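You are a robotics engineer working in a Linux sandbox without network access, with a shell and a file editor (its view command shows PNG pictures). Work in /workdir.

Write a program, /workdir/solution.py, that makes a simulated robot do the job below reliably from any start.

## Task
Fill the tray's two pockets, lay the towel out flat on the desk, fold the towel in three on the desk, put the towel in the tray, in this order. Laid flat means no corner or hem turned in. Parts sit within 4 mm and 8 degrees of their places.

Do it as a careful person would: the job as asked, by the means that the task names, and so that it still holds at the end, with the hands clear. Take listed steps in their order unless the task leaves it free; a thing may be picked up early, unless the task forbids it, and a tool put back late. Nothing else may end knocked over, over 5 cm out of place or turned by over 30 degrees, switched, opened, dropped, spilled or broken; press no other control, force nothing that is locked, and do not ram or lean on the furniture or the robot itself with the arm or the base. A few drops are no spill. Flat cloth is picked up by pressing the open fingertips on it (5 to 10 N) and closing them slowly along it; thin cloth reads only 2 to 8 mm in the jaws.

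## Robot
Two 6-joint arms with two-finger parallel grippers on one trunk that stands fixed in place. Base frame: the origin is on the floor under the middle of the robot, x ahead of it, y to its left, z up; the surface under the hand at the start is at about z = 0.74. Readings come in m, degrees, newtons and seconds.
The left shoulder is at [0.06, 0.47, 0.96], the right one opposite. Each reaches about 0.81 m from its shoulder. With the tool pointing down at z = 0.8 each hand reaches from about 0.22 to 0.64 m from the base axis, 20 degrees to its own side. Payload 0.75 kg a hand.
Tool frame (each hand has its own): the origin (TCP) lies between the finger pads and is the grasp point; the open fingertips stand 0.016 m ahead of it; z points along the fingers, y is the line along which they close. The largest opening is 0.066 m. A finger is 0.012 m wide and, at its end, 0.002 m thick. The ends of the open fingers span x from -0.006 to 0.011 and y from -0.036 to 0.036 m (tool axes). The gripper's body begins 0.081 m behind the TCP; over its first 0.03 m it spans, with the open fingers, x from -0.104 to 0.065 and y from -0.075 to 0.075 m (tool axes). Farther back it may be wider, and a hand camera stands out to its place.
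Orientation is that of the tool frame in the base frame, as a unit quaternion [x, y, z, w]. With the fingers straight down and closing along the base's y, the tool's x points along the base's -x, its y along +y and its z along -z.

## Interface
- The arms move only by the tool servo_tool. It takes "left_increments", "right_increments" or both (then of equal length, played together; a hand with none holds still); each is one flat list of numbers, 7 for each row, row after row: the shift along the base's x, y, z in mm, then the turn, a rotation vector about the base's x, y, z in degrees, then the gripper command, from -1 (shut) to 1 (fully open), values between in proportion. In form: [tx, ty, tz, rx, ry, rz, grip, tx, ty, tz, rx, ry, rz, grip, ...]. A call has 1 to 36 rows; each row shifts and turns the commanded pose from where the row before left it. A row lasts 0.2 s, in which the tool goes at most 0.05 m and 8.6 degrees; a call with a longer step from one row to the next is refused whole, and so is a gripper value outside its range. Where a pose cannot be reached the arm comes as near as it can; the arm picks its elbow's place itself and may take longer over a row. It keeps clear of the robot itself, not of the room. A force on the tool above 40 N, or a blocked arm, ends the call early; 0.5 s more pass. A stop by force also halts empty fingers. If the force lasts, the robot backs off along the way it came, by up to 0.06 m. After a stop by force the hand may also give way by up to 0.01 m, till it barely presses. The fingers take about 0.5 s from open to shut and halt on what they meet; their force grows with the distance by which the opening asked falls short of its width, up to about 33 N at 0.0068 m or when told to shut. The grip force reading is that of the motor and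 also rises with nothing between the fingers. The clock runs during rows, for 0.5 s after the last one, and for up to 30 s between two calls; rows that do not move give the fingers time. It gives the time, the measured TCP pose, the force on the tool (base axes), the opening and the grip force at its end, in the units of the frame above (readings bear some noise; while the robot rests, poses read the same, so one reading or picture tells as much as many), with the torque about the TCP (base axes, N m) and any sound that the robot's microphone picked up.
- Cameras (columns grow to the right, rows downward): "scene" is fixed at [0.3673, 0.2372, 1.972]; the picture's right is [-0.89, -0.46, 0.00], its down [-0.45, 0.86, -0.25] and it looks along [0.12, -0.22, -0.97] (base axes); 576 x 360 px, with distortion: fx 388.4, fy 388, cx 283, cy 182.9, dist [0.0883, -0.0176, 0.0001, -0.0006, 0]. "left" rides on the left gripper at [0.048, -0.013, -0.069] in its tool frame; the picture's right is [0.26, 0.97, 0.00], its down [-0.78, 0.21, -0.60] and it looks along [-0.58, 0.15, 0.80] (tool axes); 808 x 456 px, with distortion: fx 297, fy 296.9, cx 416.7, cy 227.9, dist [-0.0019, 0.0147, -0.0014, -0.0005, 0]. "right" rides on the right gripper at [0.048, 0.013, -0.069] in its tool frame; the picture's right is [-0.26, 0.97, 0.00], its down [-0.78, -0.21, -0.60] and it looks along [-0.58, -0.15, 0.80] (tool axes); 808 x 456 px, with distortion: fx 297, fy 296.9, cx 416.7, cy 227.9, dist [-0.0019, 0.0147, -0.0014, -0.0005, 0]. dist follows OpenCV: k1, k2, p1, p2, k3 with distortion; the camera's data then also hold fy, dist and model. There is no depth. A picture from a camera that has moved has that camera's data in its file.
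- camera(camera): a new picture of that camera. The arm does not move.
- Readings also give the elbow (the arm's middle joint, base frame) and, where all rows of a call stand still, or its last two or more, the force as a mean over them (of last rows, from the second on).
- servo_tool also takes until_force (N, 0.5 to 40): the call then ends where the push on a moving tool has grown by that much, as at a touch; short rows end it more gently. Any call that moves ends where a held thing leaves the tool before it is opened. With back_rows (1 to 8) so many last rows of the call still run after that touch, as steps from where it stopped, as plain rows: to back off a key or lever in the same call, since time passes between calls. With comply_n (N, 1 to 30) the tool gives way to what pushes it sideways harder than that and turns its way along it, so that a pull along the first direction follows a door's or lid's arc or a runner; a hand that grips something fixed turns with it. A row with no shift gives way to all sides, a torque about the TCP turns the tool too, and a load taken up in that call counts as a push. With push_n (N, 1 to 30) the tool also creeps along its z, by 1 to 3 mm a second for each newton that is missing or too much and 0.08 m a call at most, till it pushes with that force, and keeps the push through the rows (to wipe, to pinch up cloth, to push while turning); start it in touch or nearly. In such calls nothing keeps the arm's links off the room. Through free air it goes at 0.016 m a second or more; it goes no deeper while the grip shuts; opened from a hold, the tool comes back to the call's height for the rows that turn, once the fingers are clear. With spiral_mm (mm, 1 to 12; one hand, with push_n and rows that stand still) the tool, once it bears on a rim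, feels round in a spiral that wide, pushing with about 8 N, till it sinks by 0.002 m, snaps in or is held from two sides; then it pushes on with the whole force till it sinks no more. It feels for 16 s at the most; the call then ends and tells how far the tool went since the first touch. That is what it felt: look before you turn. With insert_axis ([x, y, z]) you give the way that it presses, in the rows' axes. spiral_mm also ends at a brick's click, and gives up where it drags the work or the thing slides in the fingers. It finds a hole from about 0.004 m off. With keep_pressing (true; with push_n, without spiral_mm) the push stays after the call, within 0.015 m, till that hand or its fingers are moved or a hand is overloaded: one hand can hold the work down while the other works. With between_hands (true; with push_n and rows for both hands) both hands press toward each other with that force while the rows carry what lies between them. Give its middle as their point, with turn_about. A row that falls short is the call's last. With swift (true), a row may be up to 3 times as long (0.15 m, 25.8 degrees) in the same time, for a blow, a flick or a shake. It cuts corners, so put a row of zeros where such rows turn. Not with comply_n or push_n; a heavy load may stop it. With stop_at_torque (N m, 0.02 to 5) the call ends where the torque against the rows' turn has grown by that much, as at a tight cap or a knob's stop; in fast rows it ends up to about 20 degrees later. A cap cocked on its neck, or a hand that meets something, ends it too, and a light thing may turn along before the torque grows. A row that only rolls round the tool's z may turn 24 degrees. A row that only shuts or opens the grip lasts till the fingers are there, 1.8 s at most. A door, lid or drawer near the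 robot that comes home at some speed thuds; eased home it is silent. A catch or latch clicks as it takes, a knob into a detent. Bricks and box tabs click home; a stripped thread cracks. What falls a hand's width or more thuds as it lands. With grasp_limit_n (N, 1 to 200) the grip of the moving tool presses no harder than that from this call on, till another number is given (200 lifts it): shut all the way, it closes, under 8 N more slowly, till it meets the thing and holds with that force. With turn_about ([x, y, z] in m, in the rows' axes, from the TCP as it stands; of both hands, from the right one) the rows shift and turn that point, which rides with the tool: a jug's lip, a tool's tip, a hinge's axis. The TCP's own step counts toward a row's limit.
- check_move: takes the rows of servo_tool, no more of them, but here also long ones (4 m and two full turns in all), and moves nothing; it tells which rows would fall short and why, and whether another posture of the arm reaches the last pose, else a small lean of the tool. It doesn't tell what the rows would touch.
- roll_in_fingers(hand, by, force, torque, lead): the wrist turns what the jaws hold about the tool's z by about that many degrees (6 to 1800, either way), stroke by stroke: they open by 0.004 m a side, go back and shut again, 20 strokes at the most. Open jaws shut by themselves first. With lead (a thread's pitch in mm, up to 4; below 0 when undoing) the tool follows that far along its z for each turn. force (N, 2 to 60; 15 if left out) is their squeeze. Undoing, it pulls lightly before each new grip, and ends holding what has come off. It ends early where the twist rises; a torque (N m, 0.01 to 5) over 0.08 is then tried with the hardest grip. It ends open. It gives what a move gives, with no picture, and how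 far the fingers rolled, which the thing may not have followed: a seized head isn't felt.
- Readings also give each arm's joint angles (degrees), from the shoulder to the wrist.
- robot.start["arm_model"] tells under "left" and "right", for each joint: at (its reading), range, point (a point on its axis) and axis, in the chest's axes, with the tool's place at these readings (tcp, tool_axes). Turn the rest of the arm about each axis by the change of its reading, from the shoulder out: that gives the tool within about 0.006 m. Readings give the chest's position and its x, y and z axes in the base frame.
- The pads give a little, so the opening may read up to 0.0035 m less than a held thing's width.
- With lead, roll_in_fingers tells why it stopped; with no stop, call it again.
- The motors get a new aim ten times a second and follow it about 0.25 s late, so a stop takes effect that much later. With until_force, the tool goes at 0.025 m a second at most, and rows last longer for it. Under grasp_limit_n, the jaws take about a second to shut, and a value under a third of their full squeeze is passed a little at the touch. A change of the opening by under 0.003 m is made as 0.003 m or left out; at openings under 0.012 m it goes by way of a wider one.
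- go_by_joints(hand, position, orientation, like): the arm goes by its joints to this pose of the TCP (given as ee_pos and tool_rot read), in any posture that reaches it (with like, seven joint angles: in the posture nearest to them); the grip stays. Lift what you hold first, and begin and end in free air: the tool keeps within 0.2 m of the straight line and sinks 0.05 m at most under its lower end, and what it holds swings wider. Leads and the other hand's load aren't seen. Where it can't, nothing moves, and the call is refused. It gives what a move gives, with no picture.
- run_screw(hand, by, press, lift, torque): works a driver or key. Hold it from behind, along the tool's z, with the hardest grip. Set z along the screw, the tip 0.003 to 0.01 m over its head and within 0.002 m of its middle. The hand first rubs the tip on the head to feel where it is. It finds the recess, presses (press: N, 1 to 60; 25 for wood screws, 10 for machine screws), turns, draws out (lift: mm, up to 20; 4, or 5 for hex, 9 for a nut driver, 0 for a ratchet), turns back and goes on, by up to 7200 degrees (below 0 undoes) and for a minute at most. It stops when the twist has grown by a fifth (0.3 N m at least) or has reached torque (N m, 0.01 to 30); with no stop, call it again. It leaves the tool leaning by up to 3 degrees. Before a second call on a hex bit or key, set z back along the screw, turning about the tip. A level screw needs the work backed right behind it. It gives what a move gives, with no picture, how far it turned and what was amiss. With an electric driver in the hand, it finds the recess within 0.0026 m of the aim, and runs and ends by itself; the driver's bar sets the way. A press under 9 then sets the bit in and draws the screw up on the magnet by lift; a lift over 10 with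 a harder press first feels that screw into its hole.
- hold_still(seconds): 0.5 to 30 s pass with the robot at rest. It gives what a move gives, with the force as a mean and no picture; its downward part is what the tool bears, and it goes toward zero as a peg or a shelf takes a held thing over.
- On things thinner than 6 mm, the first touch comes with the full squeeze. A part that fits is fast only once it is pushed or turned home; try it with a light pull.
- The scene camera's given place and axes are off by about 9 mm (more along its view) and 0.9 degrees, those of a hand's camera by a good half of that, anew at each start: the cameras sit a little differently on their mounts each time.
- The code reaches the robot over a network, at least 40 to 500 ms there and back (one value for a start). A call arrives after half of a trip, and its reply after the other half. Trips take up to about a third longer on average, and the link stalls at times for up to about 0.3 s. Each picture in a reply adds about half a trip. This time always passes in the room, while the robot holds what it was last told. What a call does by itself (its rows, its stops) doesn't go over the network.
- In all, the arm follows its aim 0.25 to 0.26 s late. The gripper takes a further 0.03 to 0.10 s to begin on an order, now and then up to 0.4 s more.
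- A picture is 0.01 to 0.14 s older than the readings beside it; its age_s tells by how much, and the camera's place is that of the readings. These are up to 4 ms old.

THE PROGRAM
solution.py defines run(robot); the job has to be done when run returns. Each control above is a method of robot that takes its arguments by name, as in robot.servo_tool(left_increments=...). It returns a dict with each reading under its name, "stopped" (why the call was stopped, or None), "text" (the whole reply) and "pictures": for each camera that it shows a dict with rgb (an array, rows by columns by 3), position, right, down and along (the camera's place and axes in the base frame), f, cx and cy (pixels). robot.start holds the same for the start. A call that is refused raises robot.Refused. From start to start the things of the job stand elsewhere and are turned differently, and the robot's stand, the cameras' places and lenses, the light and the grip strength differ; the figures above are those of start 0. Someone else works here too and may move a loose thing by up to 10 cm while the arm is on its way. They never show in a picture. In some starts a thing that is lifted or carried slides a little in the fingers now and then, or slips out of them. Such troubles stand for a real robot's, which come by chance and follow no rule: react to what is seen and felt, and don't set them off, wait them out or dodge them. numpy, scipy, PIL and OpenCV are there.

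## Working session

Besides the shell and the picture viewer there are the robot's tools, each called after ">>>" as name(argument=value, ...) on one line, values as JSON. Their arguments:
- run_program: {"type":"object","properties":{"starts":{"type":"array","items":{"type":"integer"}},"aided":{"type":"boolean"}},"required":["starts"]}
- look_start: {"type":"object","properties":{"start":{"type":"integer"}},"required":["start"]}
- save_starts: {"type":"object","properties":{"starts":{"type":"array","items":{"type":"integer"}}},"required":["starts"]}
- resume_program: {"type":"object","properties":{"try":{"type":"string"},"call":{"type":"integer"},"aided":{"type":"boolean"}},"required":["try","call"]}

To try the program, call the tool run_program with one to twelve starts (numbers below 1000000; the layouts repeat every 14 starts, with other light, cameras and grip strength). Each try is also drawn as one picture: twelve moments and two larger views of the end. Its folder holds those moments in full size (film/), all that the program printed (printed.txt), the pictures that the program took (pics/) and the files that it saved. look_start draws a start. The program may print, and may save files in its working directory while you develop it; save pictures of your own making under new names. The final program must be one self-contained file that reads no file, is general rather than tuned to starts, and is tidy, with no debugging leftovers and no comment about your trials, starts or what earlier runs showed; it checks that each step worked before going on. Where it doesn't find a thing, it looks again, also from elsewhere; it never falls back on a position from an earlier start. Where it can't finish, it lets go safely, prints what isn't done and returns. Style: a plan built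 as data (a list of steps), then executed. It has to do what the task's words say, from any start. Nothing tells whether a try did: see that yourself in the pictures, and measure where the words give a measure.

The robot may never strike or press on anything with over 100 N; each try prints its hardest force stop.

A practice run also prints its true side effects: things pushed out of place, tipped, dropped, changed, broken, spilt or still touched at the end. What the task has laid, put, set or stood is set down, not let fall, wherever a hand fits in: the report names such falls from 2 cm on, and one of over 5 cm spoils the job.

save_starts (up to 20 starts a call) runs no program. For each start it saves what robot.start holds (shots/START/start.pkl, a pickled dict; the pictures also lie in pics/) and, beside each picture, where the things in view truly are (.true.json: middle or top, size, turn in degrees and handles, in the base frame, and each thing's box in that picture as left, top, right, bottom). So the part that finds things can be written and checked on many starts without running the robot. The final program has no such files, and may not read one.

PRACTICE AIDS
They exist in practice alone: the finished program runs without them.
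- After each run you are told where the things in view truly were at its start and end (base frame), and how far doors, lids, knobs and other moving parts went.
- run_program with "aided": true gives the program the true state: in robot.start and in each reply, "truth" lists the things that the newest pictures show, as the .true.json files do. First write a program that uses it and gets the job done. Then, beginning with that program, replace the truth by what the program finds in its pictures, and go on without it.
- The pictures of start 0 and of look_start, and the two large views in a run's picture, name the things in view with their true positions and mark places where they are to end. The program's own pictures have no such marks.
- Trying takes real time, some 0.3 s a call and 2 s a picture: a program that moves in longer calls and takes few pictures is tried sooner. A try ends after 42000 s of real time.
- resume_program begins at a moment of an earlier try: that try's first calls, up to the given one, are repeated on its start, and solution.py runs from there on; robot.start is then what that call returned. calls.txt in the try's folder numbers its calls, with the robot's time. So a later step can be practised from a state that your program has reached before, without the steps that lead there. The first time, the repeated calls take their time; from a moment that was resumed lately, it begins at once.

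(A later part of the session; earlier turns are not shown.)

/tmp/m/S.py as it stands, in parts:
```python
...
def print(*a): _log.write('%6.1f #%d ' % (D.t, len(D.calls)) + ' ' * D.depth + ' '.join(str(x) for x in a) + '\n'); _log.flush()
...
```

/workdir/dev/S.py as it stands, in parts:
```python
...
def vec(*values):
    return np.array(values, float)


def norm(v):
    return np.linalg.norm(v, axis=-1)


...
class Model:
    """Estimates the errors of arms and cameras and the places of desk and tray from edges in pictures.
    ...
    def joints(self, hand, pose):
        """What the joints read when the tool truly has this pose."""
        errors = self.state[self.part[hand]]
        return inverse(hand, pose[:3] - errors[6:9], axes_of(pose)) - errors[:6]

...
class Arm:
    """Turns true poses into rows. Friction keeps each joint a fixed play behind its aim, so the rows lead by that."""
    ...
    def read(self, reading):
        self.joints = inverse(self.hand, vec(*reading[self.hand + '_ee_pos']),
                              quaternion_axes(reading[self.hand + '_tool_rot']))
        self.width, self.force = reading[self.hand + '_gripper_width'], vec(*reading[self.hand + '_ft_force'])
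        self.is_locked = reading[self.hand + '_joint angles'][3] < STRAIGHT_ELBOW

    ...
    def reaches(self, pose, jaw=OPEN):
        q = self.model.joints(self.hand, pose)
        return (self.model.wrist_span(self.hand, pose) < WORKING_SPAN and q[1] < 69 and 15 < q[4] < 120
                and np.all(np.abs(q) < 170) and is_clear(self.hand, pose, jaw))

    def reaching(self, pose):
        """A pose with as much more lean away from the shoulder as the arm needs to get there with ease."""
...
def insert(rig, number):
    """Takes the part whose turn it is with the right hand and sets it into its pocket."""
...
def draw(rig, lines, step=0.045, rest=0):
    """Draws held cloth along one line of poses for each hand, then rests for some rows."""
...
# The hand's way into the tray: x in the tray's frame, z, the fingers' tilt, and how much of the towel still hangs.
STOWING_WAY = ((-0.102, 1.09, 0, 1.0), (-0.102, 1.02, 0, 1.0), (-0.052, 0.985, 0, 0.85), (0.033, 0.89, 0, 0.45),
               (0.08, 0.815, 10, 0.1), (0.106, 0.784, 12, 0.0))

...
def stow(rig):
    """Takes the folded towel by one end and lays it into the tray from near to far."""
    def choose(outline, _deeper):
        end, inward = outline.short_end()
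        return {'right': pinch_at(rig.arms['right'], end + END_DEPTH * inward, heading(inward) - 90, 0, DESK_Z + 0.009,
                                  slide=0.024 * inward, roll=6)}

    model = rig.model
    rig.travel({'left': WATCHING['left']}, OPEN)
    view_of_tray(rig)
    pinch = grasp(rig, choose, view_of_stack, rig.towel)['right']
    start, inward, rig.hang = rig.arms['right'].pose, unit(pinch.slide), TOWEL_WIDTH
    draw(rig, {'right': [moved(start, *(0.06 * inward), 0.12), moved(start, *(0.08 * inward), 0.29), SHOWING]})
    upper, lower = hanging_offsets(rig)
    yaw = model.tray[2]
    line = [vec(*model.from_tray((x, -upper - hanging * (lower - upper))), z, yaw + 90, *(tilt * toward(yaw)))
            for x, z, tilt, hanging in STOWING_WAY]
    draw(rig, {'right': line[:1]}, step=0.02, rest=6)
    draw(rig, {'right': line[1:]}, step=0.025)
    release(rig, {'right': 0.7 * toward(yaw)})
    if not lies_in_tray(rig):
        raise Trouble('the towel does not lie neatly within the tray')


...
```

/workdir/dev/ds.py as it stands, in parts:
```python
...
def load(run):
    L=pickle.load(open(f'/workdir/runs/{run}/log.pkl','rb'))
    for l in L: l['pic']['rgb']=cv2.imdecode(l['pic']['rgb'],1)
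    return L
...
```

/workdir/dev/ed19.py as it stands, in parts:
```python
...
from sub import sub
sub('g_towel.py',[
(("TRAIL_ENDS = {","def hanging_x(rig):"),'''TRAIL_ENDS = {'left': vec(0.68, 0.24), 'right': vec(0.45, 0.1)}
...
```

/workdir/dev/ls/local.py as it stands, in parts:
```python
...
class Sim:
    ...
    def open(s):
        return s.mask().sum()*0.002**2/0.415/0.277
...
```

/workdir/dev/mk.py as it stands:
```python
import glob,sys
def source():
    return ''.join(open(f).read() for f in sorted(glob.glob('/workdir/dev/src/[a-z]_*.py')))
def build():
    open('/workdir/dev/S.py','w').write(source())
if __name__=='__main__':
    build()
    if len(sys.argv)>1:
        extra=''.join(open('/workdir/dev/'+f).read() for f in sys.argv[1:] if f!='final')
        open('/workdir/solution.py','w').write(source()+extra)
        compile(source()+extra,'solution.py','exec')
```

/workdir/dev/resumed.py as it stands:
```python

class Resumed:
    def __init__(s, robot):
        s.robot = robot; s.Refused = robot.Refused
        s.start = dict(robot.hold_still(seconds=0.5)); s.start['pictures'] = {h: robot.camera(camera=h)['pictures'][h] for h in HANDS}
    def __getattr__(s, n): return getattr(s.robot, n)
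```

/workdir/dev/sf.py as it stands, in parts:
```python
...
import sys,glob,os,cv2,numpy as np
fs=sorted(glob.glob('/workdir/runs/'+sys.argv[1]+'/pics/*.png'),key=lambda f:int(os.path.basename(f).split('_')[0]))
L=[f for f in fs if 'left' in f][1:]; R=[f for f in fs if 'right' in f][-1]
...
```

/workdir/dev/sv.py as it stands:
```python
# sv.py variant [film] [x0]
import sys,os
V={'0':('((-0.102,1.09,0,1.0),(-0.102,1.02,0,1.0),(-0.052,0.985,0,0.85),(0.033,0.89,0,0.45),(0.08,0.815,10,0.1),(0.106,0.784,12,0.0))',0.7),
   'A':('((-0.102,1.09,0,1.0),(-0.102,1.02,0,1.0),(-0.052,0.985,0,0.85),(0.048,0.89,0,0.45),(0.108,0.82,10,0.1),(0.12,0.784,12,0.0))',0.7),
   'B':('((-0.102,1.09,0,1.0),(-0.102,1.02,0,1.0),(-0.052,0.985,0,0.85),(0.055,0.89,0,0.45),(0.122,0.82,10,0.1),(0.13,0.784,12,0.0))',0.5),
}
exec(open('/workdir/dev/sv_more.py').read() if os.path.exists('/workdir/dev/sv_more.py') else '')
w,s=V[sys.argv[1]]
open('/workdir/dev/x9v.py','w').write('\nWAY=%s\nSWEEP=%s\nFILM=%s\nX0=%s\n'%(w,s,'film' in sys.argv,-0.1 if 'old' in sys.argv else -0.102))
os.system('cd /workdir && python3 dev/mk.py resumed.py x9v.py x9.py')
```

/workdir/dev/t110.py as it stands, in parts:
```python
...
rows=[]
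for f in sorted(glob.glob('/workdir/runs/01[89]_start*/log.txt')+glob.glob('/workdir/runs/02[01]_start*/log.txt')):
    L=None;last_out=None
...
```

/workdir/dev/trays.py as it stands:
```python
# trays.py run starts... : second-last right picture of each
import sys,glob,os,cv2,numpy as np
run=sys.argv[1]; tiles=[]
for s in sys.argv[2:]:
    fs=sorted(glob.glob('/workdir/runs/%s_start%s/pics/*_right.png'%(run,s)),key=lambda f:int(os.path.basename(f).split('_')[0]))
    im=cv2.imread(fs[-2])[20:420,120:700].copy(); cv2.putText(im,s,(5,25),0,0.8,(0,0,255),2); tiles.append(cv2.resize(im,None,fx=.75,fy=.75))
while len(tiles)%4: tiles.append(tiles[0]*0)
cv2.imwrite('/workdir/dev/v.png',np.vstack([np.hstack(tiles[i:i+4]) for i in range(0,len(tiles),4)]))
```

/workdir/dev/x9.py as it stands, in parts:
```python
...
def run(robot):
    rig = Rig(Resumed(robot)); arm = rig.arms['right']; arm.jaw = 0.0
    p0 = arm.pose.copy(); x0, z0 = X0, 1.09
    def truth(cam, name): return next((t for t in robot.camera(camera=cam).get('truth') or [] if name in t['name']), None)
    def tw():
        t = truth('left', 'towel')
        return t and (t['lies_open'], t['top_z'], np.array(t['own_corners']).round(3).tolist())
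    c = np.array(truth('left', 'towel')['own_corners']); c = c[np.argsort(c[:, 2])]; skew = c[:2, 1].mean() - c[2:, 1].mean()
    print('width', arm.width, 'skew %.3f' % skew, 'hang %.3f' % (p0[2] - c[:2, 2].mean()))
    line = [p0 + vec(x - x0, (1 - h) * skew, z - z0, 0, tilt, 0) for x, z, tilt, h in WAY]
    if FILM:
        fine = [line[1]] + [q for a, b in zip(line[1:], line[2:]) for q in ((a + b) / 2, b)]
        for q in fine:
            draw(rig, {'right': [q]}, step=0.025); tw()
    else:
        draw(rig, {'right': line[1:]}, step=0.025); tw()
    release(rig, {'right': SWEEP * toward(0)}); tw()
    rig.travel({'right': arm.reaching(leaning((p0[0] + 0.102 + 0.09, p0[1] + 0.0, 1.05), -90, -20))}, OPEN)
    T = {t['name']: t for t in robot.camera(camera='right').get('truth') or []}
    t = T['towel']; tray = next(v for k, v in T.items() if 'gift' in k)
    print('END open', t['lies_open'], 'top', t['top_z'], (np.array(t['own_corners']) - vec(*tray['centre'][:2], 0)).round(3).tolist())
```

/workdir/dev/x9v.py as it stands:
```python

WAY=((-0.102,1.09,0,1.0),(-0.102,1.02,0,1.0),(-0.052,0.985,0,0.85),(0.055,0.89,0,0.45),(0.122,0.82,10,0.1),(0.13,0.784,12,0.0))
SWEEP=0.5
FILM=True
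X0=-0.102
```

View /workdir/dev/v.png

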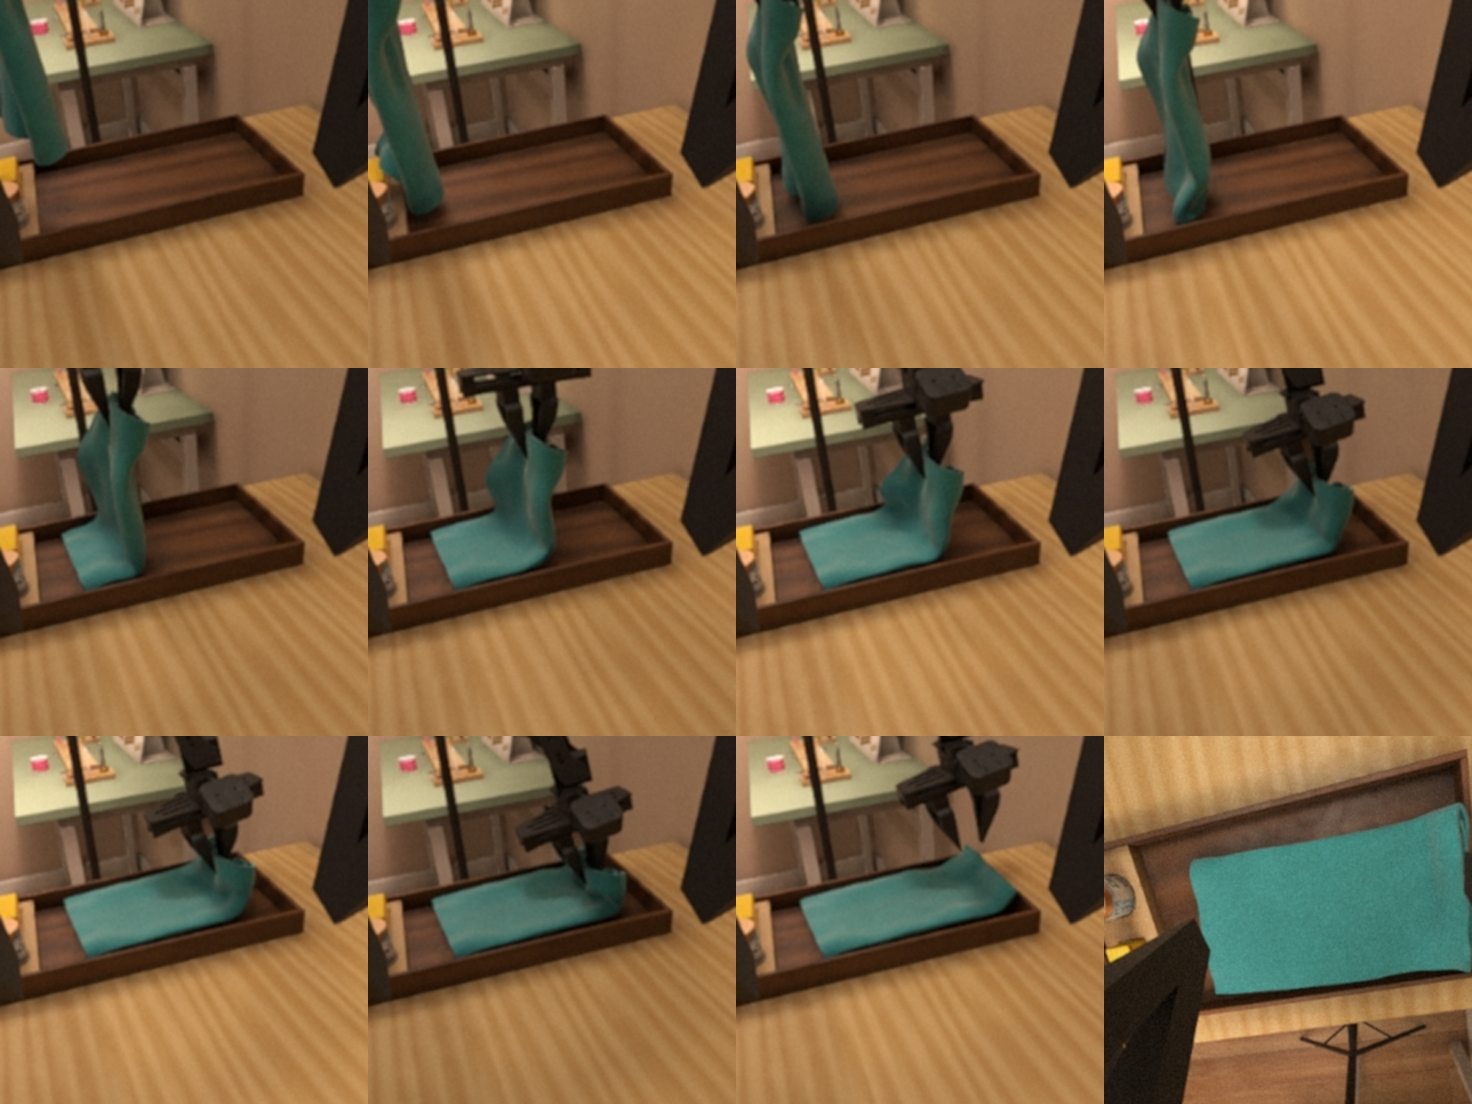

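```bash
cd /workdir && cat > dev/sv_more.py <<'EOF'
V['C']=('((-0.115,1.09,0,1.0),(-0.115,1.012,0,1.0),(-0.07,0.985,0,0.85),(0.047,0.89,0,0.45),(0.117,0.82,10,0.1),(0.125,0.784,12,0.0))',0.6)
EOF
python3 - <<'EOF'
import re
s=open('/workdir/dev/x9.py').read()
s=s.replace("    if FILM:\n","    draw(rig, {'right': line[:1]}, step=0.005, rest=6)\n    if FILM:\n")
open('/workdir/dev/x9.py','w').write(s)
EOF
python3 dev/sv.py C
```

```text
(no output)
```

>>> resume_program(try="034_start203", call=193, aided=true)

```text
start 203: the program ran to its end; ended at 348 s after 11 calls; force stops 0; side effects: none; picture: runs/041_start203/film.png
truly, at the start (base frame, m): bath salts jar middle [0.226, 0.287, 0.773], turned -133.0 degrees; wrapped soap middle [0.308, 0.324, 0.765], turned -34.0 degrees; towel middle [0.487, 0.305, 0.76], its own corners [[0.51, 0.372, 0.743], [0.387, 0.316, 0.743], [0.574, 0.177, 0.743], [0.484, 0.396, 0.76]], 29% lying open; desk top [0.449, 0.01, 0.74], turned -90.0 degrees; tray top [0.428, -0.335, 0.745], turned -90.0 degrees; gift tray middle [0.395, -0.335, 0.757], turned -90.0 degrees
truly, at the end (base frame, m): bath salts jar middle [0.234, -0.288, 0.778], turned 157.0 degrees; wrapped soap middle [0.235, -0.372, 0.77], turned -90.0 degrees; towel middle [0.437, -0.341, 0.755], its own corners [[0.571, -0.286, 0.761], [0.303, -0.283, 0.755], [0.283, -0.408, 0.757], [0.558, -0.419, 0.776]], 37% lying open; desk top [0.449, 0.01, 0.74], turned -90.0 degrees; tray top [0.428, -0.335, 0.745], turned -90.0 degrees; gift tray middle [0.395, -0.335, 0.757], turned -90.0 degrees
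width 0.0091 skew -0.029 hang 0.248
END open 0.37 top 0.776 [[0.176, 0.049, 0.761], [-0.092, 0.052, 0.755], [-0.112, -0.073, 0.757], [0.163, -0.084, 0.776]]
```

>>> resume_program(try="034_start198", call=197, aided=true)

```text
start 198: the program ran to its end; ended at 373 s after 11 calls; force stops 0; side effects: none; picture: runs/042_start198/film.png
truly, at the start (base frame, m): bath salts jar middle [0.344, 0.301, 0.773], turned 113.0 degrees; wrapped soap middle [0.343, 0.421, 0.765], turned -51.0 degrees; towel middle [0.55, 0.367, 0.759], its own corners [[0.528, 0.442, 0.743], [0.452, 0.323, 0.743], [0.695, 0.299, 0.743], [0.498, 0.439, 0.76]], 31% lying open; desk top [0.499, 0.01, 0.74], turned -90.0 degrees; tray top [0.478, -0.335, 0.745], turned -90.0 degrees; gift tray middle [0.445, -0.335, 0.757], turned -90.0 degrees
truly, at the end (base frame, m): bath salts jar middle [0.285, -0.287, 0.778], turned 73.0 degrees; wrapped soap middle [0.285, -0.374, 0.77], turned -90.0 degrees; towel middle [0.476, -0.333, 0.755], its own corners [[0.617, -0.285, 0.758], [0.343, -0.271, 0.754], [0.328, -0.395, 0.757], [0.602, -0.413, 0.779]], 36% lying open; desk top [0.499, 0.01, 0.74], turned -90.0 degrees; tray top [0.478, -0.335, 0.745], turned -90.0 degrees; gift tray middle [0.445, -0.335, 0.757], turned -90.0 degrees
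width 0.009 skew -0.041 hang 0.250
END open 0.36 top 0.779 [[0.172, 0.05, 0.758], [-0.102, 0.064, 0.754], [-0.117, -0.06, 0.757], [0.157, -0.078, 0.779]]
```

```bash
cd /workdir; cat > dev/se.py <<'EOF'
# se.py runs... : hanging, held, released and top view of stow harness runs
import sys,glob,os,cv2,numpy as np
rows=[]
for r in sys.argv[1:]:
    fs=sorted(glob.glob('/workdir/runs/'+r+'/pics/*.png'),key=lambda f:int(os.path.basename(f).split('_')[0]))
    L=[f for f in fs if 'left' in f][1:]; R=[f for f in fs if 'right' in f][-1]
    t=[cv2.resize(cv2.imread(f)[100:330,310:570][::-1],(338,300),interpolation=cv2.INTER_CUBIC) for f in (L[0],L[-2],L[-1])]+[cv2.imread(R)[20:320,220:600]]
    im=np.hstack(t); cv2.putText(im,r,(4,18),0,0.6,(0,0,255),2); rows.append(im)
cv2.imwrite('/workdir/dev/v.png',np.vstack(rows))
EOF
python3 dev/se.py $(ls runs | tail -2)
```

```text
(no output)
```

View /workdir/dev/v.png

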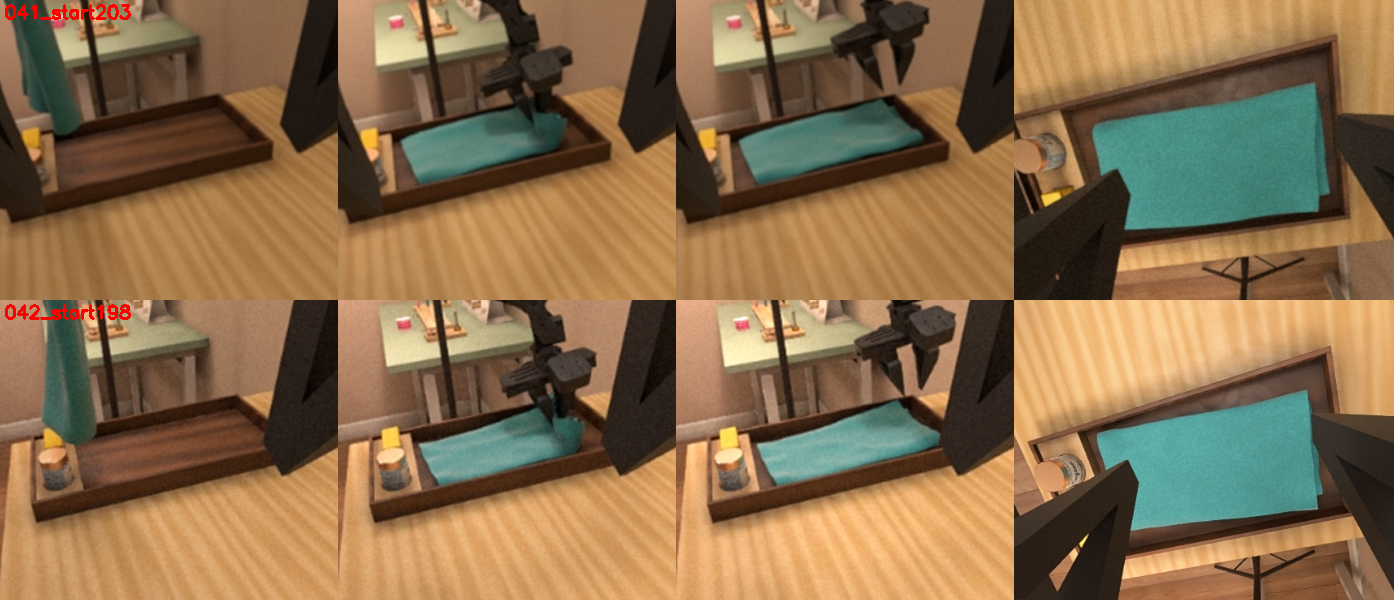

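```bash
cd /workdir && python3 dev/sv.py C old; for r in 019_start83; do echo $r $(grep -n "silhouette  right" runs/$r/log.txt | head -1 | awk '{print $2,$3}'); done; sed -n 189,191p runs/019_start81/calls.txt; sed -n 200,202p runs/020_start106/calls.txt
```

```text
019_start83 453.2 #225
189 375.1 s camera
190 380.9 s servo_tool
191 385.3 s servo_tool
200 363.2 s camera
201 369.1 s servo_tool
202 373.4 s servo_tool
```

>>> resume_program(try="019_start81", call=190, aided=true)

```text
refused: try: one of 034_start209, 034_start198, 034_start205, 034_start203, 035_start198, 036_start198, 037_start198, 038_start198, 039_start203, 040_start203, 041_start203, 042_start198
```

>>> resume_program(try="020_start106", call=201, aided=true)

```text
refused: try: one of 034_start209, 034_start198, 034_start205, 034_start203, 035_start198, 036_start198, 037_start198, 038_start198, 039_start203, 040_start203, 041_start203, 042_start198
```

```bash
cd /workdir && python3 dev/sv.py C; tail -12 runs/034_start209/calls.txt | tr '\n' ';'; echo; tail -12 runs/034_start205/calls.txt | tr '\n' ';'
```

```text
293 589.3 s servo_tool;294 592.5 s servo_tool;295 595.6 s servo_tool;296 595.8 s camera;297 602.3 s servo_tool;298 606.7 s servo_tool;299 609.0 s servo_tool;300 615.4 s servo_tool;301 615.7 s camera;302 617.7 s servo_tool;303 618.0 s camera;304 622.0 s servo_tool;
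372 716.3 s servo_tool;373 719.4 s servo_tool;374 722.0 s servo_tool;375 722.1 s camera;376 727.6 s servo_tool;377 731.9 s servo_tool;378 733.9 s servo_tool;379 740.1 s servo_tool;380 740.3 s camera;381 742.1 s servo_tool;382 742.2 s camera;383 746.0 s servo_tool;
```

>>> resume_program(try="034_start209", call=297, aided=true)

```text
start 209: the program ran to its end; ended at 622 s after 11 calls; force stops 0; side effects: none; picture: runs/043_start209/film.png
truly, at the start (base frame, m): bath salts jar middle [0.398, 0.288, 0.773], turned 6.0 degrees; wrapped soap middle [0.343, 0.398, 0.765], turned 31.0 degrees; towel middle [0.648, 0.273, 0.759], its own corners [[0.644, 0.341, 0.743], [0.547, 0.255, 0.743], [0.753, 0.139, 0.743], [0.678, 0.385, 0.743]], 33% lying open; desk top [0.549, -0.04, 0.74], turned -90.0 degrees; tray top [0.528, -0.385, 0.745], turned -90.0 degrees
truly, at the end (base frame, m): bath salts jar middle [0.334, -0.337, 0.778], turned -10.0 degrees; wrapped soap middle [0.333, -0.422, 0.77], turned -90.0 degrees; towel middle [0.528, -0.375, 0.755], its own corners [[0.379, -0.436, 0.765], [0.657, -0.445, 0.771], [0.671, -0.331, 0.754], [0.395, -0.314, 0.76]], 34% lying open; desk top [0.549, -0.04, 0.74], turned -90.0 degrees; tray top [0.528, -0.385, 0.745], turned -90.0 degrees; gift tray middle [0.495, -0.385, 0.757], turned -90.0 degrees
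width 0.0091 skew -0.027 hang 0.250
END open 0.34 top 0.774 [[-0.116, -0.051, 0.765], [0.162, -0.06, 0.771], [0.176, 0.054, 0.754], [-0.1, 0.071, 0.76]]
```

>>> resume_program(try="034_start205", call=376, aided=true)

```text
start 205: the program ran to its end; ended at 746 s after 11 calls; force stops 0; side effects: none; picture: runs/044_start205/film.png
truly, at the start (base frame, m): bath salts jar middle [0.301, 0.316, 0.773], turned -104.0 degrees; wrapped soap middle [0.394, 0.422, 0.765], turned 32.0 degrees; towel middle [0.533, 0.283, 0.76], its own corners [[0.529, 0.35, 0.743], [0.438, 0.253, 0.743], [0.641, 0.15, 0.743], [0.583, 0.395, 0.754]], 30% lying open; desk top [0.499, 0.01, 0.74], turned -90.0 degrees; tray top [0.478, -0.335, 0.745], turned -90.0 degrees; gift tray middle [0.445, -0.335, 0.757], turned -90.0 degrees
truly, at the end (base frame, m): bath salts jar middle [0.284, -0.287, 0.778], turned -164.0 degrees; wrapped soap middle [0.283, -0.374, 0.77], turned -90.0 degrees; towel middle [0.47, -0.329, 0.754], its own corners [[0.602, -0.267, 0.754], [0.332, -0.302, 0.753], [0.337, -0.419, 0.748], [0.608, -0.4, 0.756]], 39% lying open; desk top [0.499, 0.01, 0.74], turned -90.0 degrees; tray top [0.478, -0.335, 0.745], turned -90.0 degrees; gift tray middle [0.445, -0.335, 0.757], turned -90.0 degrees
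width 0.0083 skew -0.003 hang 0.250
END open 0.39 top 0.771 [[0.157, 0.068, 0.754], [-0.113, 0.033, 0.753], [-0.108, -0.084, 0.748], [0.163, -0.065, 0.756]]
```

```bash
cd /workdir; python3 dev/se.py $(ls runs | tail -2)
```

```text
(no output)
```

View /workdir/dev/v.png

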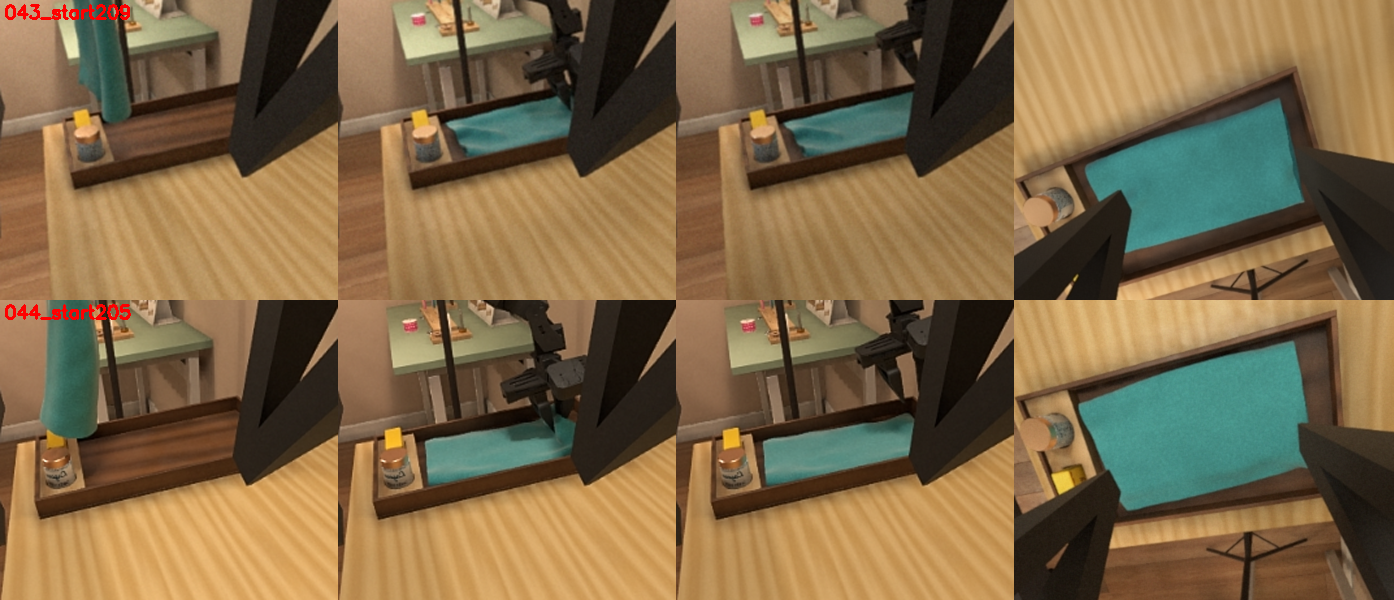

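```bash
cd /workdir && python3 - <<'EOF'
import sys
sys.path.insert(0,'dev'); from sub import sub
sub('g_towel.py',[("""STOWING_WAY = ((-0.102, 1.09, 0, 1.0), (-0.102, 1.02, 0, 1.0), (-0.052, 0.985, 0, 0.85), (0.033, 0.89, 0, 0.45),
               (0.08, 0.815, 10, 0.1), (0.106, 0.784, 12, 0.0))""",
"""STOWING_WAY = ((-0.111, 1.09, 0, 1.0), (-0.111, 1.012, 0, 1.0), (-0.066, 0.985, 0, 0.85), (0.051, 0.89, 0, 0.45),
               (0.12, 0.82, 10, 0.1), (0.127, 0.784, 12, 0.0))"""),
('"""Takes the folded towel by one end and lays it into the tray from near to far."""',
 '"""Takes the folded towel by one end and lays it into the tray from near to far, just taut so that it keeps smooth."""')])
EOF
cat > dev/t111.py <<'EOF'
import sys; sys.path.insert(0,'/workdir/dev'); import mk; mk.build()
from S import *
import S, pickle, glob
st=pickle.load(open(sorted(glob.glob('/workdir/shots/*/start.pkl'))[0],'rb'))
m=Model(st); arm=Arm('right',m,st)
old=((-0.102,1.09,0),(0.106,0.784,12))
for tx,ty in ((0.495,-0.385),(0.445,-0.335),(0.395,-0.335)):
  for dy in (-0.03,0.04):
    out=[]
    for x,z,t in old+tuple(w[:3] for w in (STOWING_WAY[0],STOWING_WAY[1],STOWING_WAY[-2],STOWING_WAY[-1])):
        p=vec(tx+x,ty+dy,z,90,t,0); r=arm.reaching(p); q=m.joints('right',r)
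        out.append('%d lean %2.0f q1 %2.0f q4 %3.0f'%(arm.reaches(r,0),norm(r[4:]),q[1],q[4]))
    print(tx,dy,' | '.join(out))
EOF
python3 dev/t111.py; python3 dev/mk.py final && python3 dev/unused.py; diff solution.py dev/final_034.py
```

```text
0.495 -0.03 1 lean  0 q1 -4 q4  95 | 1 lean 12 q1 43 q4  46 | 1 lean  0 q1 -6 q4  95 | 1 lean  0 q1 -5 q4  80 | 1 lean 10 q1 43 q4  56 | 1 lean 12 q1 47 q4  50
0.495 0.04 1 lean  0 q1 -0 q4  96 | 1 lean 12 q1 45 q4  48 | 1 lean  0 q1 -2 q4  95 | 1 lean  0 q1 -2 q4  80 | 1 lean 10 q1 46 q4  59 | 1 lean 12 q1 49 q4  52
0.445 -0.03 1 lean  0 q1 -11 q4  95 | 1 lean 12 q1 37 q4  40 | 1 lean  0 q1 -12 q4  95 | 1 lean  0 q1 -12 q4  80 | 1 lean 10 q1 36 q4  50 | 1 lean 12 q1 40 q4  43
0.445 0.04 1 lean  0 q1 -5 q4  95 | 1 lean 12 q1 40 q4  44 | 1 lean  0 q1 -6 q4  95 | 1 lean  0 q1 -6 q4  80 | 1 lean 10 q1 39 q4  53 | 1 lean 12 q1 43 q4  47
0.395 -0.03 1 lean  0 q1 -19 q4  95 | 1 lean 12 q1 30 q4  34 | 1 lean  0 q1 -21 q4  95 | 1 lean  0 q1 -20 q4  80 | 1 lean 10 q1 28 q4  43 | 1 lean 12 q1 32 q4  36
0.395 0.04 1 lean  0 q1 -13 q4  95 | 1 lean 12 q1 33 q4  37 | 1 lean  0 q1 -14 q4  95 | 1 lean  0 q1 -13 q4  80 | 1 lean 10 q1 31 q4  47 | 1 lean 12 q1 36 q4  40
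longest line 129 comments []
2071,2072c2071,2072
< STOWING_WAY = ((-0.111, 1.09, 0, 1.0), (-0.111, 1.012, 0, 1.0), (-0.066, 0.985, 0, 0.85), (0.051, 0.89, 0, 0.45),
<                (0.12, 0.82, 10, 0.1), (0.127, 0.784, 12, 0.0))
---
> STOWING_WAY = ((-0.102, 1.09, 0, 1.0), (-0.102, 1.02, 0, 1.0), (-0.052, 0.985, 0, 0.85), (0.033, 0.89, 0, 0.45),
>                (0.08, 0.815, 10, 0.1), (0.106, 0.784, 12, 0.0))
2103c2103
<     """Takes the folded towel by one end and lays it into the tray from near to far, just taut so that it keeps smooth."""
---
>     """Takes the folded towel by one end and lays it into the tray from near to far."""
```

>>> run_program(starts=[1404,2106,4200,10891,31115,56008,126026,210003,328385,490009,658002,910010])

```text
start 1404: the program ran to its end; ended at 532 s after 309 calls; force stops 0; side effects: none; picture: runs/045_start1404/film.png
truly, at the start (base frame, m): bath salts jar middle [0.334, 0.278, 0.773], turned 91.0 degrees; wrapped soap middle [0.284, 0.439, 0.765], turned 98.0 degrees; towel middle [0.552, 0.306, 0.76], its own corners [[0.52, 0.36, 0.743], [0.475, 0.242, 0.743], [0.687, 0.297, 0.743], [0.484, 0.371, 0.745]], 27% lying open; desk top [0.499, 0.01, 0.74], turned -90.0 degrees; tray top [0.478, -0.335, 0.745], turned -90.0 degrees; gift tray middle [0.445, -0.335, 0.757], turned -90.0 degrees
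truly, at the end (base frame, m): bath salts jar middle [0.284, -0.286, 0.778], turned 54.0 degrees; wrapped soap middle [0.284, -0.373, 0.77], turned 90.0 degrees; towel middle [0.491, -0.337, 0.755], its own corners [[0.365, -0.426, 0.748], [0.634, -0.396, 0.76], [0.622, -0.28, 0.754], [0.349, -0.315, 0.753]], 38% lying open; desk top [0.499, 0.01, 0.74], turned -90.0 degrees; tray top [0.478, -0.335, 0.745], turned -90.0 degrees; gift tray middle [0.445, -0.335, 0.757], turned -90.0 degrees
Could not lay the towel flat: the towel offers no hold where one is needed.
Could not lay the towel flat: the towel does not lie flat.
Done.

start 2106: the program ran to its end; ended at 344 s after 210 calls; force stops 0; side effects: none; picture: runs/045_start2106/film.png
truly, at the start (base frame, m): bath salts jar middle [0.374, 0.338, 0.773], turned -149.0 degrees; wrapped soap middle [0.351, 0.402, 0.765], turned 5.0 degrees; towel middle [0.549, 0.338, 0.759], its own corners [[0.559, 0.406, 0.743], [0.448, 0.333, 0.743], [0.635, 0.191, 0.743], [0.592, 0.44, 0.753]], 32% lying open; desk top [0.499, 0.01, 0.74], turned -90.0 degrees; tray top [0.478, -0.335, 0.745], turned -90.0 degrees; gift tray middle [0.445, -0.335, 0.757], turned -90.0 degrees
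truly, at the end (base frame, m): bath salts jar middle [0.281, -0.287, 0.778], turned -174.0 degrees; wrapped soap middle [0.283, -0.374, 0.77], turned -90.0 degrees; towel middle [0.484, -0.328, 0.754], its own corners [[0.624, -0.283, 0.758], [0.348, -0.271, 0.76], [0.334, -0.395, 0.75], [0.608, -0.413, 0.762]], 37% lying open; desk top [0.499, 0.01, 0.74], turned -90.0 degrees; tray top [0.476, -0.335, 0.745], turned -90.0 degrees; gift tray middle [0.443, -0.335, 0.757], turned -90.0 degrees
Done.

start 4200: the program ran to its end; ended at 597 s after 297 calls; force stops 0; side effects: none; picture: runs/045_start4200/film.png
truly, at the start (base frame, m): bath salts jar middle [0.303, 0.163, 0.773], turned 178.0 degrees; wrapped soap middle [0.385, 0.344, 0.765], turned -104.0 degrees; towel middle [0.63, 0.278, 0.761], its own corners [[0.619, 0.344, 0.743], [0.543, 0.234, 0.743], [0.751, 0.171, 0.743], [0.646, 0.396, 0.76]], 29% lying open; desk top [0.549, -0.04, 0.74], turned -90.0 degrees; tray top [0.528, -0.385, 0.745], turned -90.0 degrees; gift tray middle [0.495, -0.385, 0.757], turned -90.0 degrees
truly, at the end (base frame, m): bath salts jar middle [0.335, -0.337, 0.778], turned 160.0 degrees; wrapped soap middle [0.333, -0.423, 0.77], turned -90.0 degrees; towel middle [0.545, -0.379, 0.754], its own corners [[0.407, -0.453, 0.755], [0.682, -0.453, 0.768], [0.686, -0.335, 0.754], [0.408, -0.312, 0.759]], 36% lying open; desk top [0.549, -0.04, 0.74], turned -90.0 degrees; tray top [0.528, -0.385, 0.745], turned -90.0 degrees; gift tray middle [0.495, -0.385, 0.757], turned -90.0 degrees
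Could not bring the first of jar and soap to the right hand: the jar is not the way up that it seemed.
Could not take a corner of the towel: the towel hangs too short for that.
Could not lay the towel flat: the towel offers no hold where one is needed.
Done.

start 10891: the program ran to its end; ended at 507 s after 244 calls; force stops 0; side effects: none; picture: runs/045_start10891/film.png
truly, at the start (base frame, m): bath salts jar middle [0.398, 0.288, 0.773], turned 5.0 degrees; wrapped soap middle [0.344, 0.398, 0.765], turned 31.0 degrees; towel middle [0.648, 0.272, 0.759], its own corners [[0.644, 0.341, 0.743], [0.547, 0.254, 0.743], [0.753, 0.139, 0.743], [0.678, 0.385, 0.743]], 33% lying open; desk top [0.549, -0.04, 0.74], turned -90.0 degrees; tray top [0.528, -0.385, 0.745], turned -90.0 degrees
truly, at the end (base frame, m): bath salts jar middle [0.333, -0.335, 0.778], turned -36.0 degrees; wrapped soap middle [0.334, -0.423, 0.77], turned -90.0 degrees; towel middle [0.545, -0.377, 0.755], its own corners [[0.682, -0.326, 0.757], [0.405, -0.316, 0.755], [0.404, -0.45, 0.765], [0.679, -0.452, 0.774]], 37% lying open; desk top [0.549, -0.04, 0.74], turned -90.0 degrees; tray top [0.528, -0.385, 0.745], turned -90.0 degrees; gift tray middle [0.495, -0.385, 0.757], turned -90.0 degrees
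Could not take a corner of the towel: the towel hangs too short for that.
Could not take a corner of the towel: the towel hangs too short for that.
Done.

start 31115: the program ran to its end; ended at 392 s after 200 calls; force stops 0; side effects: none; picture: runs/045_start31115/film.png
truly, at the start (base frame, m): bath salts jar middle [0.226, 0.287, 0.773], turned -133.0 degrees; wrapped soap middle [0.308, 0.324, 0.765], turned -34.0 degrees; towel middle [0.487, 0.305, 0.76], its own corners [[0.51, 0.372, 0.743], [0.387, 0.316, 0.743], [0.574, 0.177, 0.743], [0.484, 0.396, 0.76]], 29% lying open; desk top [0.449, 0.01, 0.74], turned -90.0 degrees; tray top [0.428, -0.335, 0.745], turned -90.0 degrees; gift tray middle [0.395, -0.335, 0.757], turned -90.0 degrees
truly, at the end (base frame, m): bath salts jar middle [0.235, -0.286, 0.778], turned 160.0 degrees; wrapped soap middle [0.234, -0.372, 0.77], turned -90.0 degrees; towel middle [0.436, -0.333, 0.754], its own corners [[0.576, -0.284, 0.756], [0.301, -0.285, 0.755], [0.285, -0.393, 0.76], [0.559, -0.409, 0.768]], 37% lying open; desk top [0.449, 0.01, 0.74], turned -90.0 degrees; tray top [0.428, -0.335, 0.745], turned -90.0 degrees; gift tray middle [0.395, -0.335, 0.757], turned -90.0 degrees
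Done.

start 56008: the program ran to its end; ended at 653 s after 371 calls; force stops 0; side effects: none; picture: runs/045_start56008/film.png
truly, at the start (base frame, m): bath salts jar middle [0.268, 0.32, 0.773], turned 138.0 degrees; wrapped soap middle [0.344, 0.433, 0.765], turned 58.0 degrees; towel middle [0.458, 0.356, 0.758], its own corners [[0.379, 0.374, 0.743], [0.361, 0.32, 0.744], [0.596, 0.259, 0.743], [0.465, 0.484, 0.743]], 33% lying open; desk top [0.449, 0.01, 0.74], turned -90.0 degrees; tray top [0.428, -0.335, 0.745], turned -90.0 degrees; gift tray middle [0.395, -0.335, 0.757], turned -90.0 degrees
truly, at the end (base frame, m): bath salts jar middle [0.234, -0.285, 0.778], turned 103.0 degrees; wrapped soap middle [0.233, -0.373, 0.77], turned -90.0 degrees; towel middle [0.428, -0.323, 0.755], its own corners [[0.279, -0.282, 0.75], [0.553, -0.269, 0.77], [0.555, -0.404, 0.752], [0.283, -0.395, 0.773]], 37% lying open; desk top [0.449, 0.01, 0.74], turned -90.0 degrees; tray top [0.428, -0.335, 0.745], turned -90.0 degrees; gift tray middle [0.395, -0.335, 0.757], turned -90.0 degrees
Could not lay the towel flat: the towel does not lie flat.
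Done.

start 126026: the program ran to its end; ended at 430 s after 209 calls; force stops 0; side effects: none; picture: runs/045_start126026/film.png
truly, at the start (base frame, m): bath salts jar middle [0.39, 0.45, 0.773], turned 153.0 degrees; wrapped soap middle [0.309, 0.41, 0.765], turned 48.0 degrees; towel middle [0.478, 0.272, 0.758], its own corners [[0.472, 0.342, 0.743], [0.384, 0.241, 0.743], [0.595, 0.148, 0.743], [0.504, 0.384, 0.76]], 32% lying open; desk top [0.499, 0.01, 0.74], turned -90.0 degrees; tray top [0.478, -0.335, 0.745], turned -90.0 degrees; gift tray middle [0.445, -0.335, 0.757], turned -90.0 degrees
truly, at the end (base frame, m): bath salts jar middle [0.284, -0.286, 0.778], turned 102.0 degrees; wrapped soap middle [0.284, -0.373, 0.77], turned -90.0 degrees; towel middle [0.493, -0.328, 0.754], its own corners [[0.624, -0.271, 0.759], [0.349, -0.283, 0.759], [0.36, -0.411, 0.761], [0.632, -0.397, 0.768]], 37% lying open; desk top [0.499, 0.01, 0.74], turned -90.0 degrees; tray top [0.478, -0.335, 0.745], turned -90.0 degrees; gift tray middle [0.445, -0.335, 0.757], turned -90.0 degrees
Done.

start 210003: the program ran to its end; ended at 546 s after 293 calls; force stops 0; side effects: none; picture: runs/045_start210003/film.png
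truly, at the start (base frame, m): bath salts jar middle [0.403, 0.402, 0.773], turned -59.0 degrees; wrapped soap middle [0.3, 0.389, 0.765], turned -1.0 degrees; towel middle [0.549, 0.274, 0.759], its own corners [[0.556, 0.348, 0.743], [0.448, 0.266, 0.743], [0.645, 0.129, 0.743], [0.597, 0.386, 0.757]], 33% lying open; desk top [0.499, 0.01, 0.74], turned -90.0 degrees; tray top [0.478, -0.335, 0.745], turned -90.0 degrees; gift tray middle [0.445, -0.335, 0.757], turned -90.0 degrees
truly, at the end (base frame, m): bath salts jar middle [0.285, -0.286, 0.778], turned -117.0 degrees; wrapped soap middle [0.285, -0.373, 0.77], turned -90.0 degrees; towel middle [0.492, -0.321, 0.755], its own corners [[0.623, -0.398, 0.769], [0.348, -0.389, 0.772], [0.358, -0.257, 0.757], [0.631, -0.266, 0.757]], 36% lying open; desk top [0.499, 0.01, 0.74], turned -90.0 degrees; tray top [0.478, -0.335, 0.745], turned -90.0 degrees; gift tray middle [0.445, -0.335, 0.757], turned -90.0 degrees
Could not lay the towel flat: the towel does not lie flat.
Could not take a corner of the towel: the towel hangs too short for that.
Done.

start 328385: the program ran to its end; ended at 446 s after 206 calls; force stops 0; side effects: none; picture: runs/045_start328385/film.png
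truly, at the start (base frame, m): bath salts jar middle [0.286, 0.282, 0.773], turned -143.0 degrees; wrapped soap middle [0.426, 0.446, 0.765], turned 98.0 degrees; towel middle [0.536, 0.324, 0.759], its own corners [[0.538, 0.388, 0.743], [0.437, 0.311, 0.743], [0.636, 0.196, 0.743], [0.548, 0.436, 0.765]], 30% lying open; desk top [0.499, 0.01, 0.74], turned -90.0 degrees; tray top [0.478, -0.335, 0.745], turned -90.0 degrees; gift tray middle [0.445, -0.335, 0.757], turned -90.0 degrees
truly, at the end (base frame, m): bath salts jar middle [0.286, -0.286, 0.778], turned -176.0 degrees; wrapped soap middle [0.285, -0.374, 0.77], turned 90.0 degrees; towel middle [0.491, -0.333, 0.754], its own corners [[0.626, -0.28, 0.756], [0.349, -0.283, 0.759], [0.357, -0.407, 0.767], [0.633, -0.396, 0.77]], 36% lying open; desk top [0.499, 0.01, 0.74], turned -90.0 degrees; tray top [0.479, -0.335, 0.745], turned -90.0 degrees; gift tray middle [0.446, -0.335, 0.757], turned -90.0 degrees
Done.

start 490009: the program ran to its end; ended at 541 s after 254 calls; force stops 0; side effects: none; picture: runs/045_start490009/film.png
truly, at the start (base frame, m): bath salts jar middle [0.301, 0.316, 0.773], turned -104.0 degrees; wrapped soap middle [0.394, 0.422, 0.765], turned 32.0 degrees; towel middle [0.533, 0.283, 0.76], its own corners [[0.529, 0.35, 0.743], [0.438, 0.253, 0.743], [0.641, 0.15, 0.743], [0.583, 0.395, 0.754]], 30% lying open; desk top [0.499, 0.01, 0.74], turned -90.0 degrees; tray top [0.478, -0.335, 0.745], turned -90.0 degrees; gift tray middle [0.445, -0.335, 0.757], turned -90.0 degrees
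truly, at the end (base frame, m): bath salts jar middle [0.284, -0.286, 0.778], turned -151.0 degrees; wrapped soap middle [0.283, -0.374, 0.77], turned -90.0 degrees; towel middle [0.48, -0.327, 0.754], its own corners [[0.349, -0.269, 0.754], [0.623, -0.278, 0.753], [0.609, -0.406, 0.759], [0.334, -0.378, 0.775]], 35% lying open; desk top [0.499, 0.01, 0.74], turned -90.0 degrees; tray top [0.478, -0.335, 0.745], turned -90.0 degrees; gift tray middle [0.445, -0.335, 0.757], turned -90.0 degrees
Could not lay the towel flat: the towel does not lie flat.
Done.

start 658002: the program ran to its end; ended at 1013 s after 449 calls; force stops 0; side effects: none; picture: runs/045_start658002/film.png
truly, at the start (base frame, m): bath salts jar middle [0.344, 0.301, 0.773], turned 113.0 degrees; wrapped soap middle [0.343, 0.421, 0.765], turned -51.0 degrees; towel middle [0.55, 0.367, 0.759], its own corners [[0.528, 0.442, 0.743], [0.452, 0.323, 0.743], [0.695, 0.299, 0.743], [0.498, 0.439, 0.76]], 31% lying open; desk top [0.499, 0.01, 0.74], turned -90.0 degrees; tray top [0.478, -0.335, 0.745], turned -90.0 degrees; gift tray middle [0.445, -0.335, 0.757], turned -90.0 degrees
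truly, at the end (base frame, m): bath salts jar middle [0.285, -0.287, 0.778], turned 74.0 degrees; wrapped soap middle [0.284, -0.372, 0.77], turned -90.0 degrees; towel middle [0.488, -0.319, 0.754], its own corners [[0.616, -0.401, 0.748], [0.344, -0.392, 0.759], [0.349, -0.266, 0.752], [0.627, -0.266, 0.754]], 37% lying open; desk top [0.499, 0.01, 0.74], turned -90.0 degrees; tray top [0.478, -0.335, 0.745], turned -90.0 degrees; gift tray middle [0.445, -0.335, 0.757], turned -90.0 degrees
Could not lay the towel into the tray: the towel does not lie neatly within the tray.
Could not see that the towel is folded in three: the folds are askew.
Could not take a corner of the towel: the towel hangs too short for that.
Could not take a corner of the towel: the towel hangs too short for that.
Could not take a corner of the towel: the towel hangs too short for that.
Could not take a corner of the towel: the towel hangs too short for that.
Done.

start 910010: the program ran to its end; ended at 491 s after 289 calls; force stops 0; side effects: none; picture: runs/045_start910010/film.png
truly, at the start (base frame, m): bath salts jar middle [0.319, 0.304, 0.773], turned -172.0 degrees; wrapped soap middle [0.308, 0.41, 0.765], turned 52.0 degrees; towel middle [0.553, 0.315, 0.76], its own corners [[0.515, 0.391, 0.743], [0.467, 0.261, 0.743], [0.699, 0.277, 0.744], [0.489, 0.382, 0.757]], 29% lying open; desk top [0.499, 0.01, 0.74], turned -90.0 degrees; tray top [0.478, -0.335, 0.745], turned -90.0 degrees; gift tray middle [0.445, -0.335, 0.757], turned -90.0 degrees
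truly, at the end (base frame, m): bath salts jar middle [0.283, -0.287, 0.778], turned 166.0 degrees; wrapped soap middle [0.283, -0.373, 0.77], turned -90.0 degrees; towel middle [0.478, -0.321, 0.755], its own corners [[0.613, -0.395, 0.766], [0.338, -0.385, 0.775], [0.343, -0.275, 0.754], [0.615, -0.267, 0.754]], 36% lying open; desk top [0.499, 0.01, 0.74], turned -90.0 degrees; tray top [0.478, -0.335, 0.745], turned -90.0 degrees; gift tray middle [0.445, -0.335, 0.757], turned -90.0 degrees
Could not take a neighbouring corner: the towel offers no hold where one is needed.
Done.
```

```bash
cd /workdir && cmp solution.py runs/045_start1404/solution.py && cp solution.py dev/final_045.py && rm -rf dev/src_045 && cp -r dev/src dev/src_045 && python3 dev/stages.py 045 1404 2106 4200 10891 31115 56008 && cp dev/v.png dev/v1.png && python3 dev/stages.py 045 126026 210003 328385 490009 658002 910010 && cp dev/v.png dev/v2.png && python3 dev/trays.py 045 1404 2106 4200 10891 31115 56008 126026 210003 328385 490009 658002 910010 && cp dev/v.png dev/v3.png
```

```text
(no output)
```

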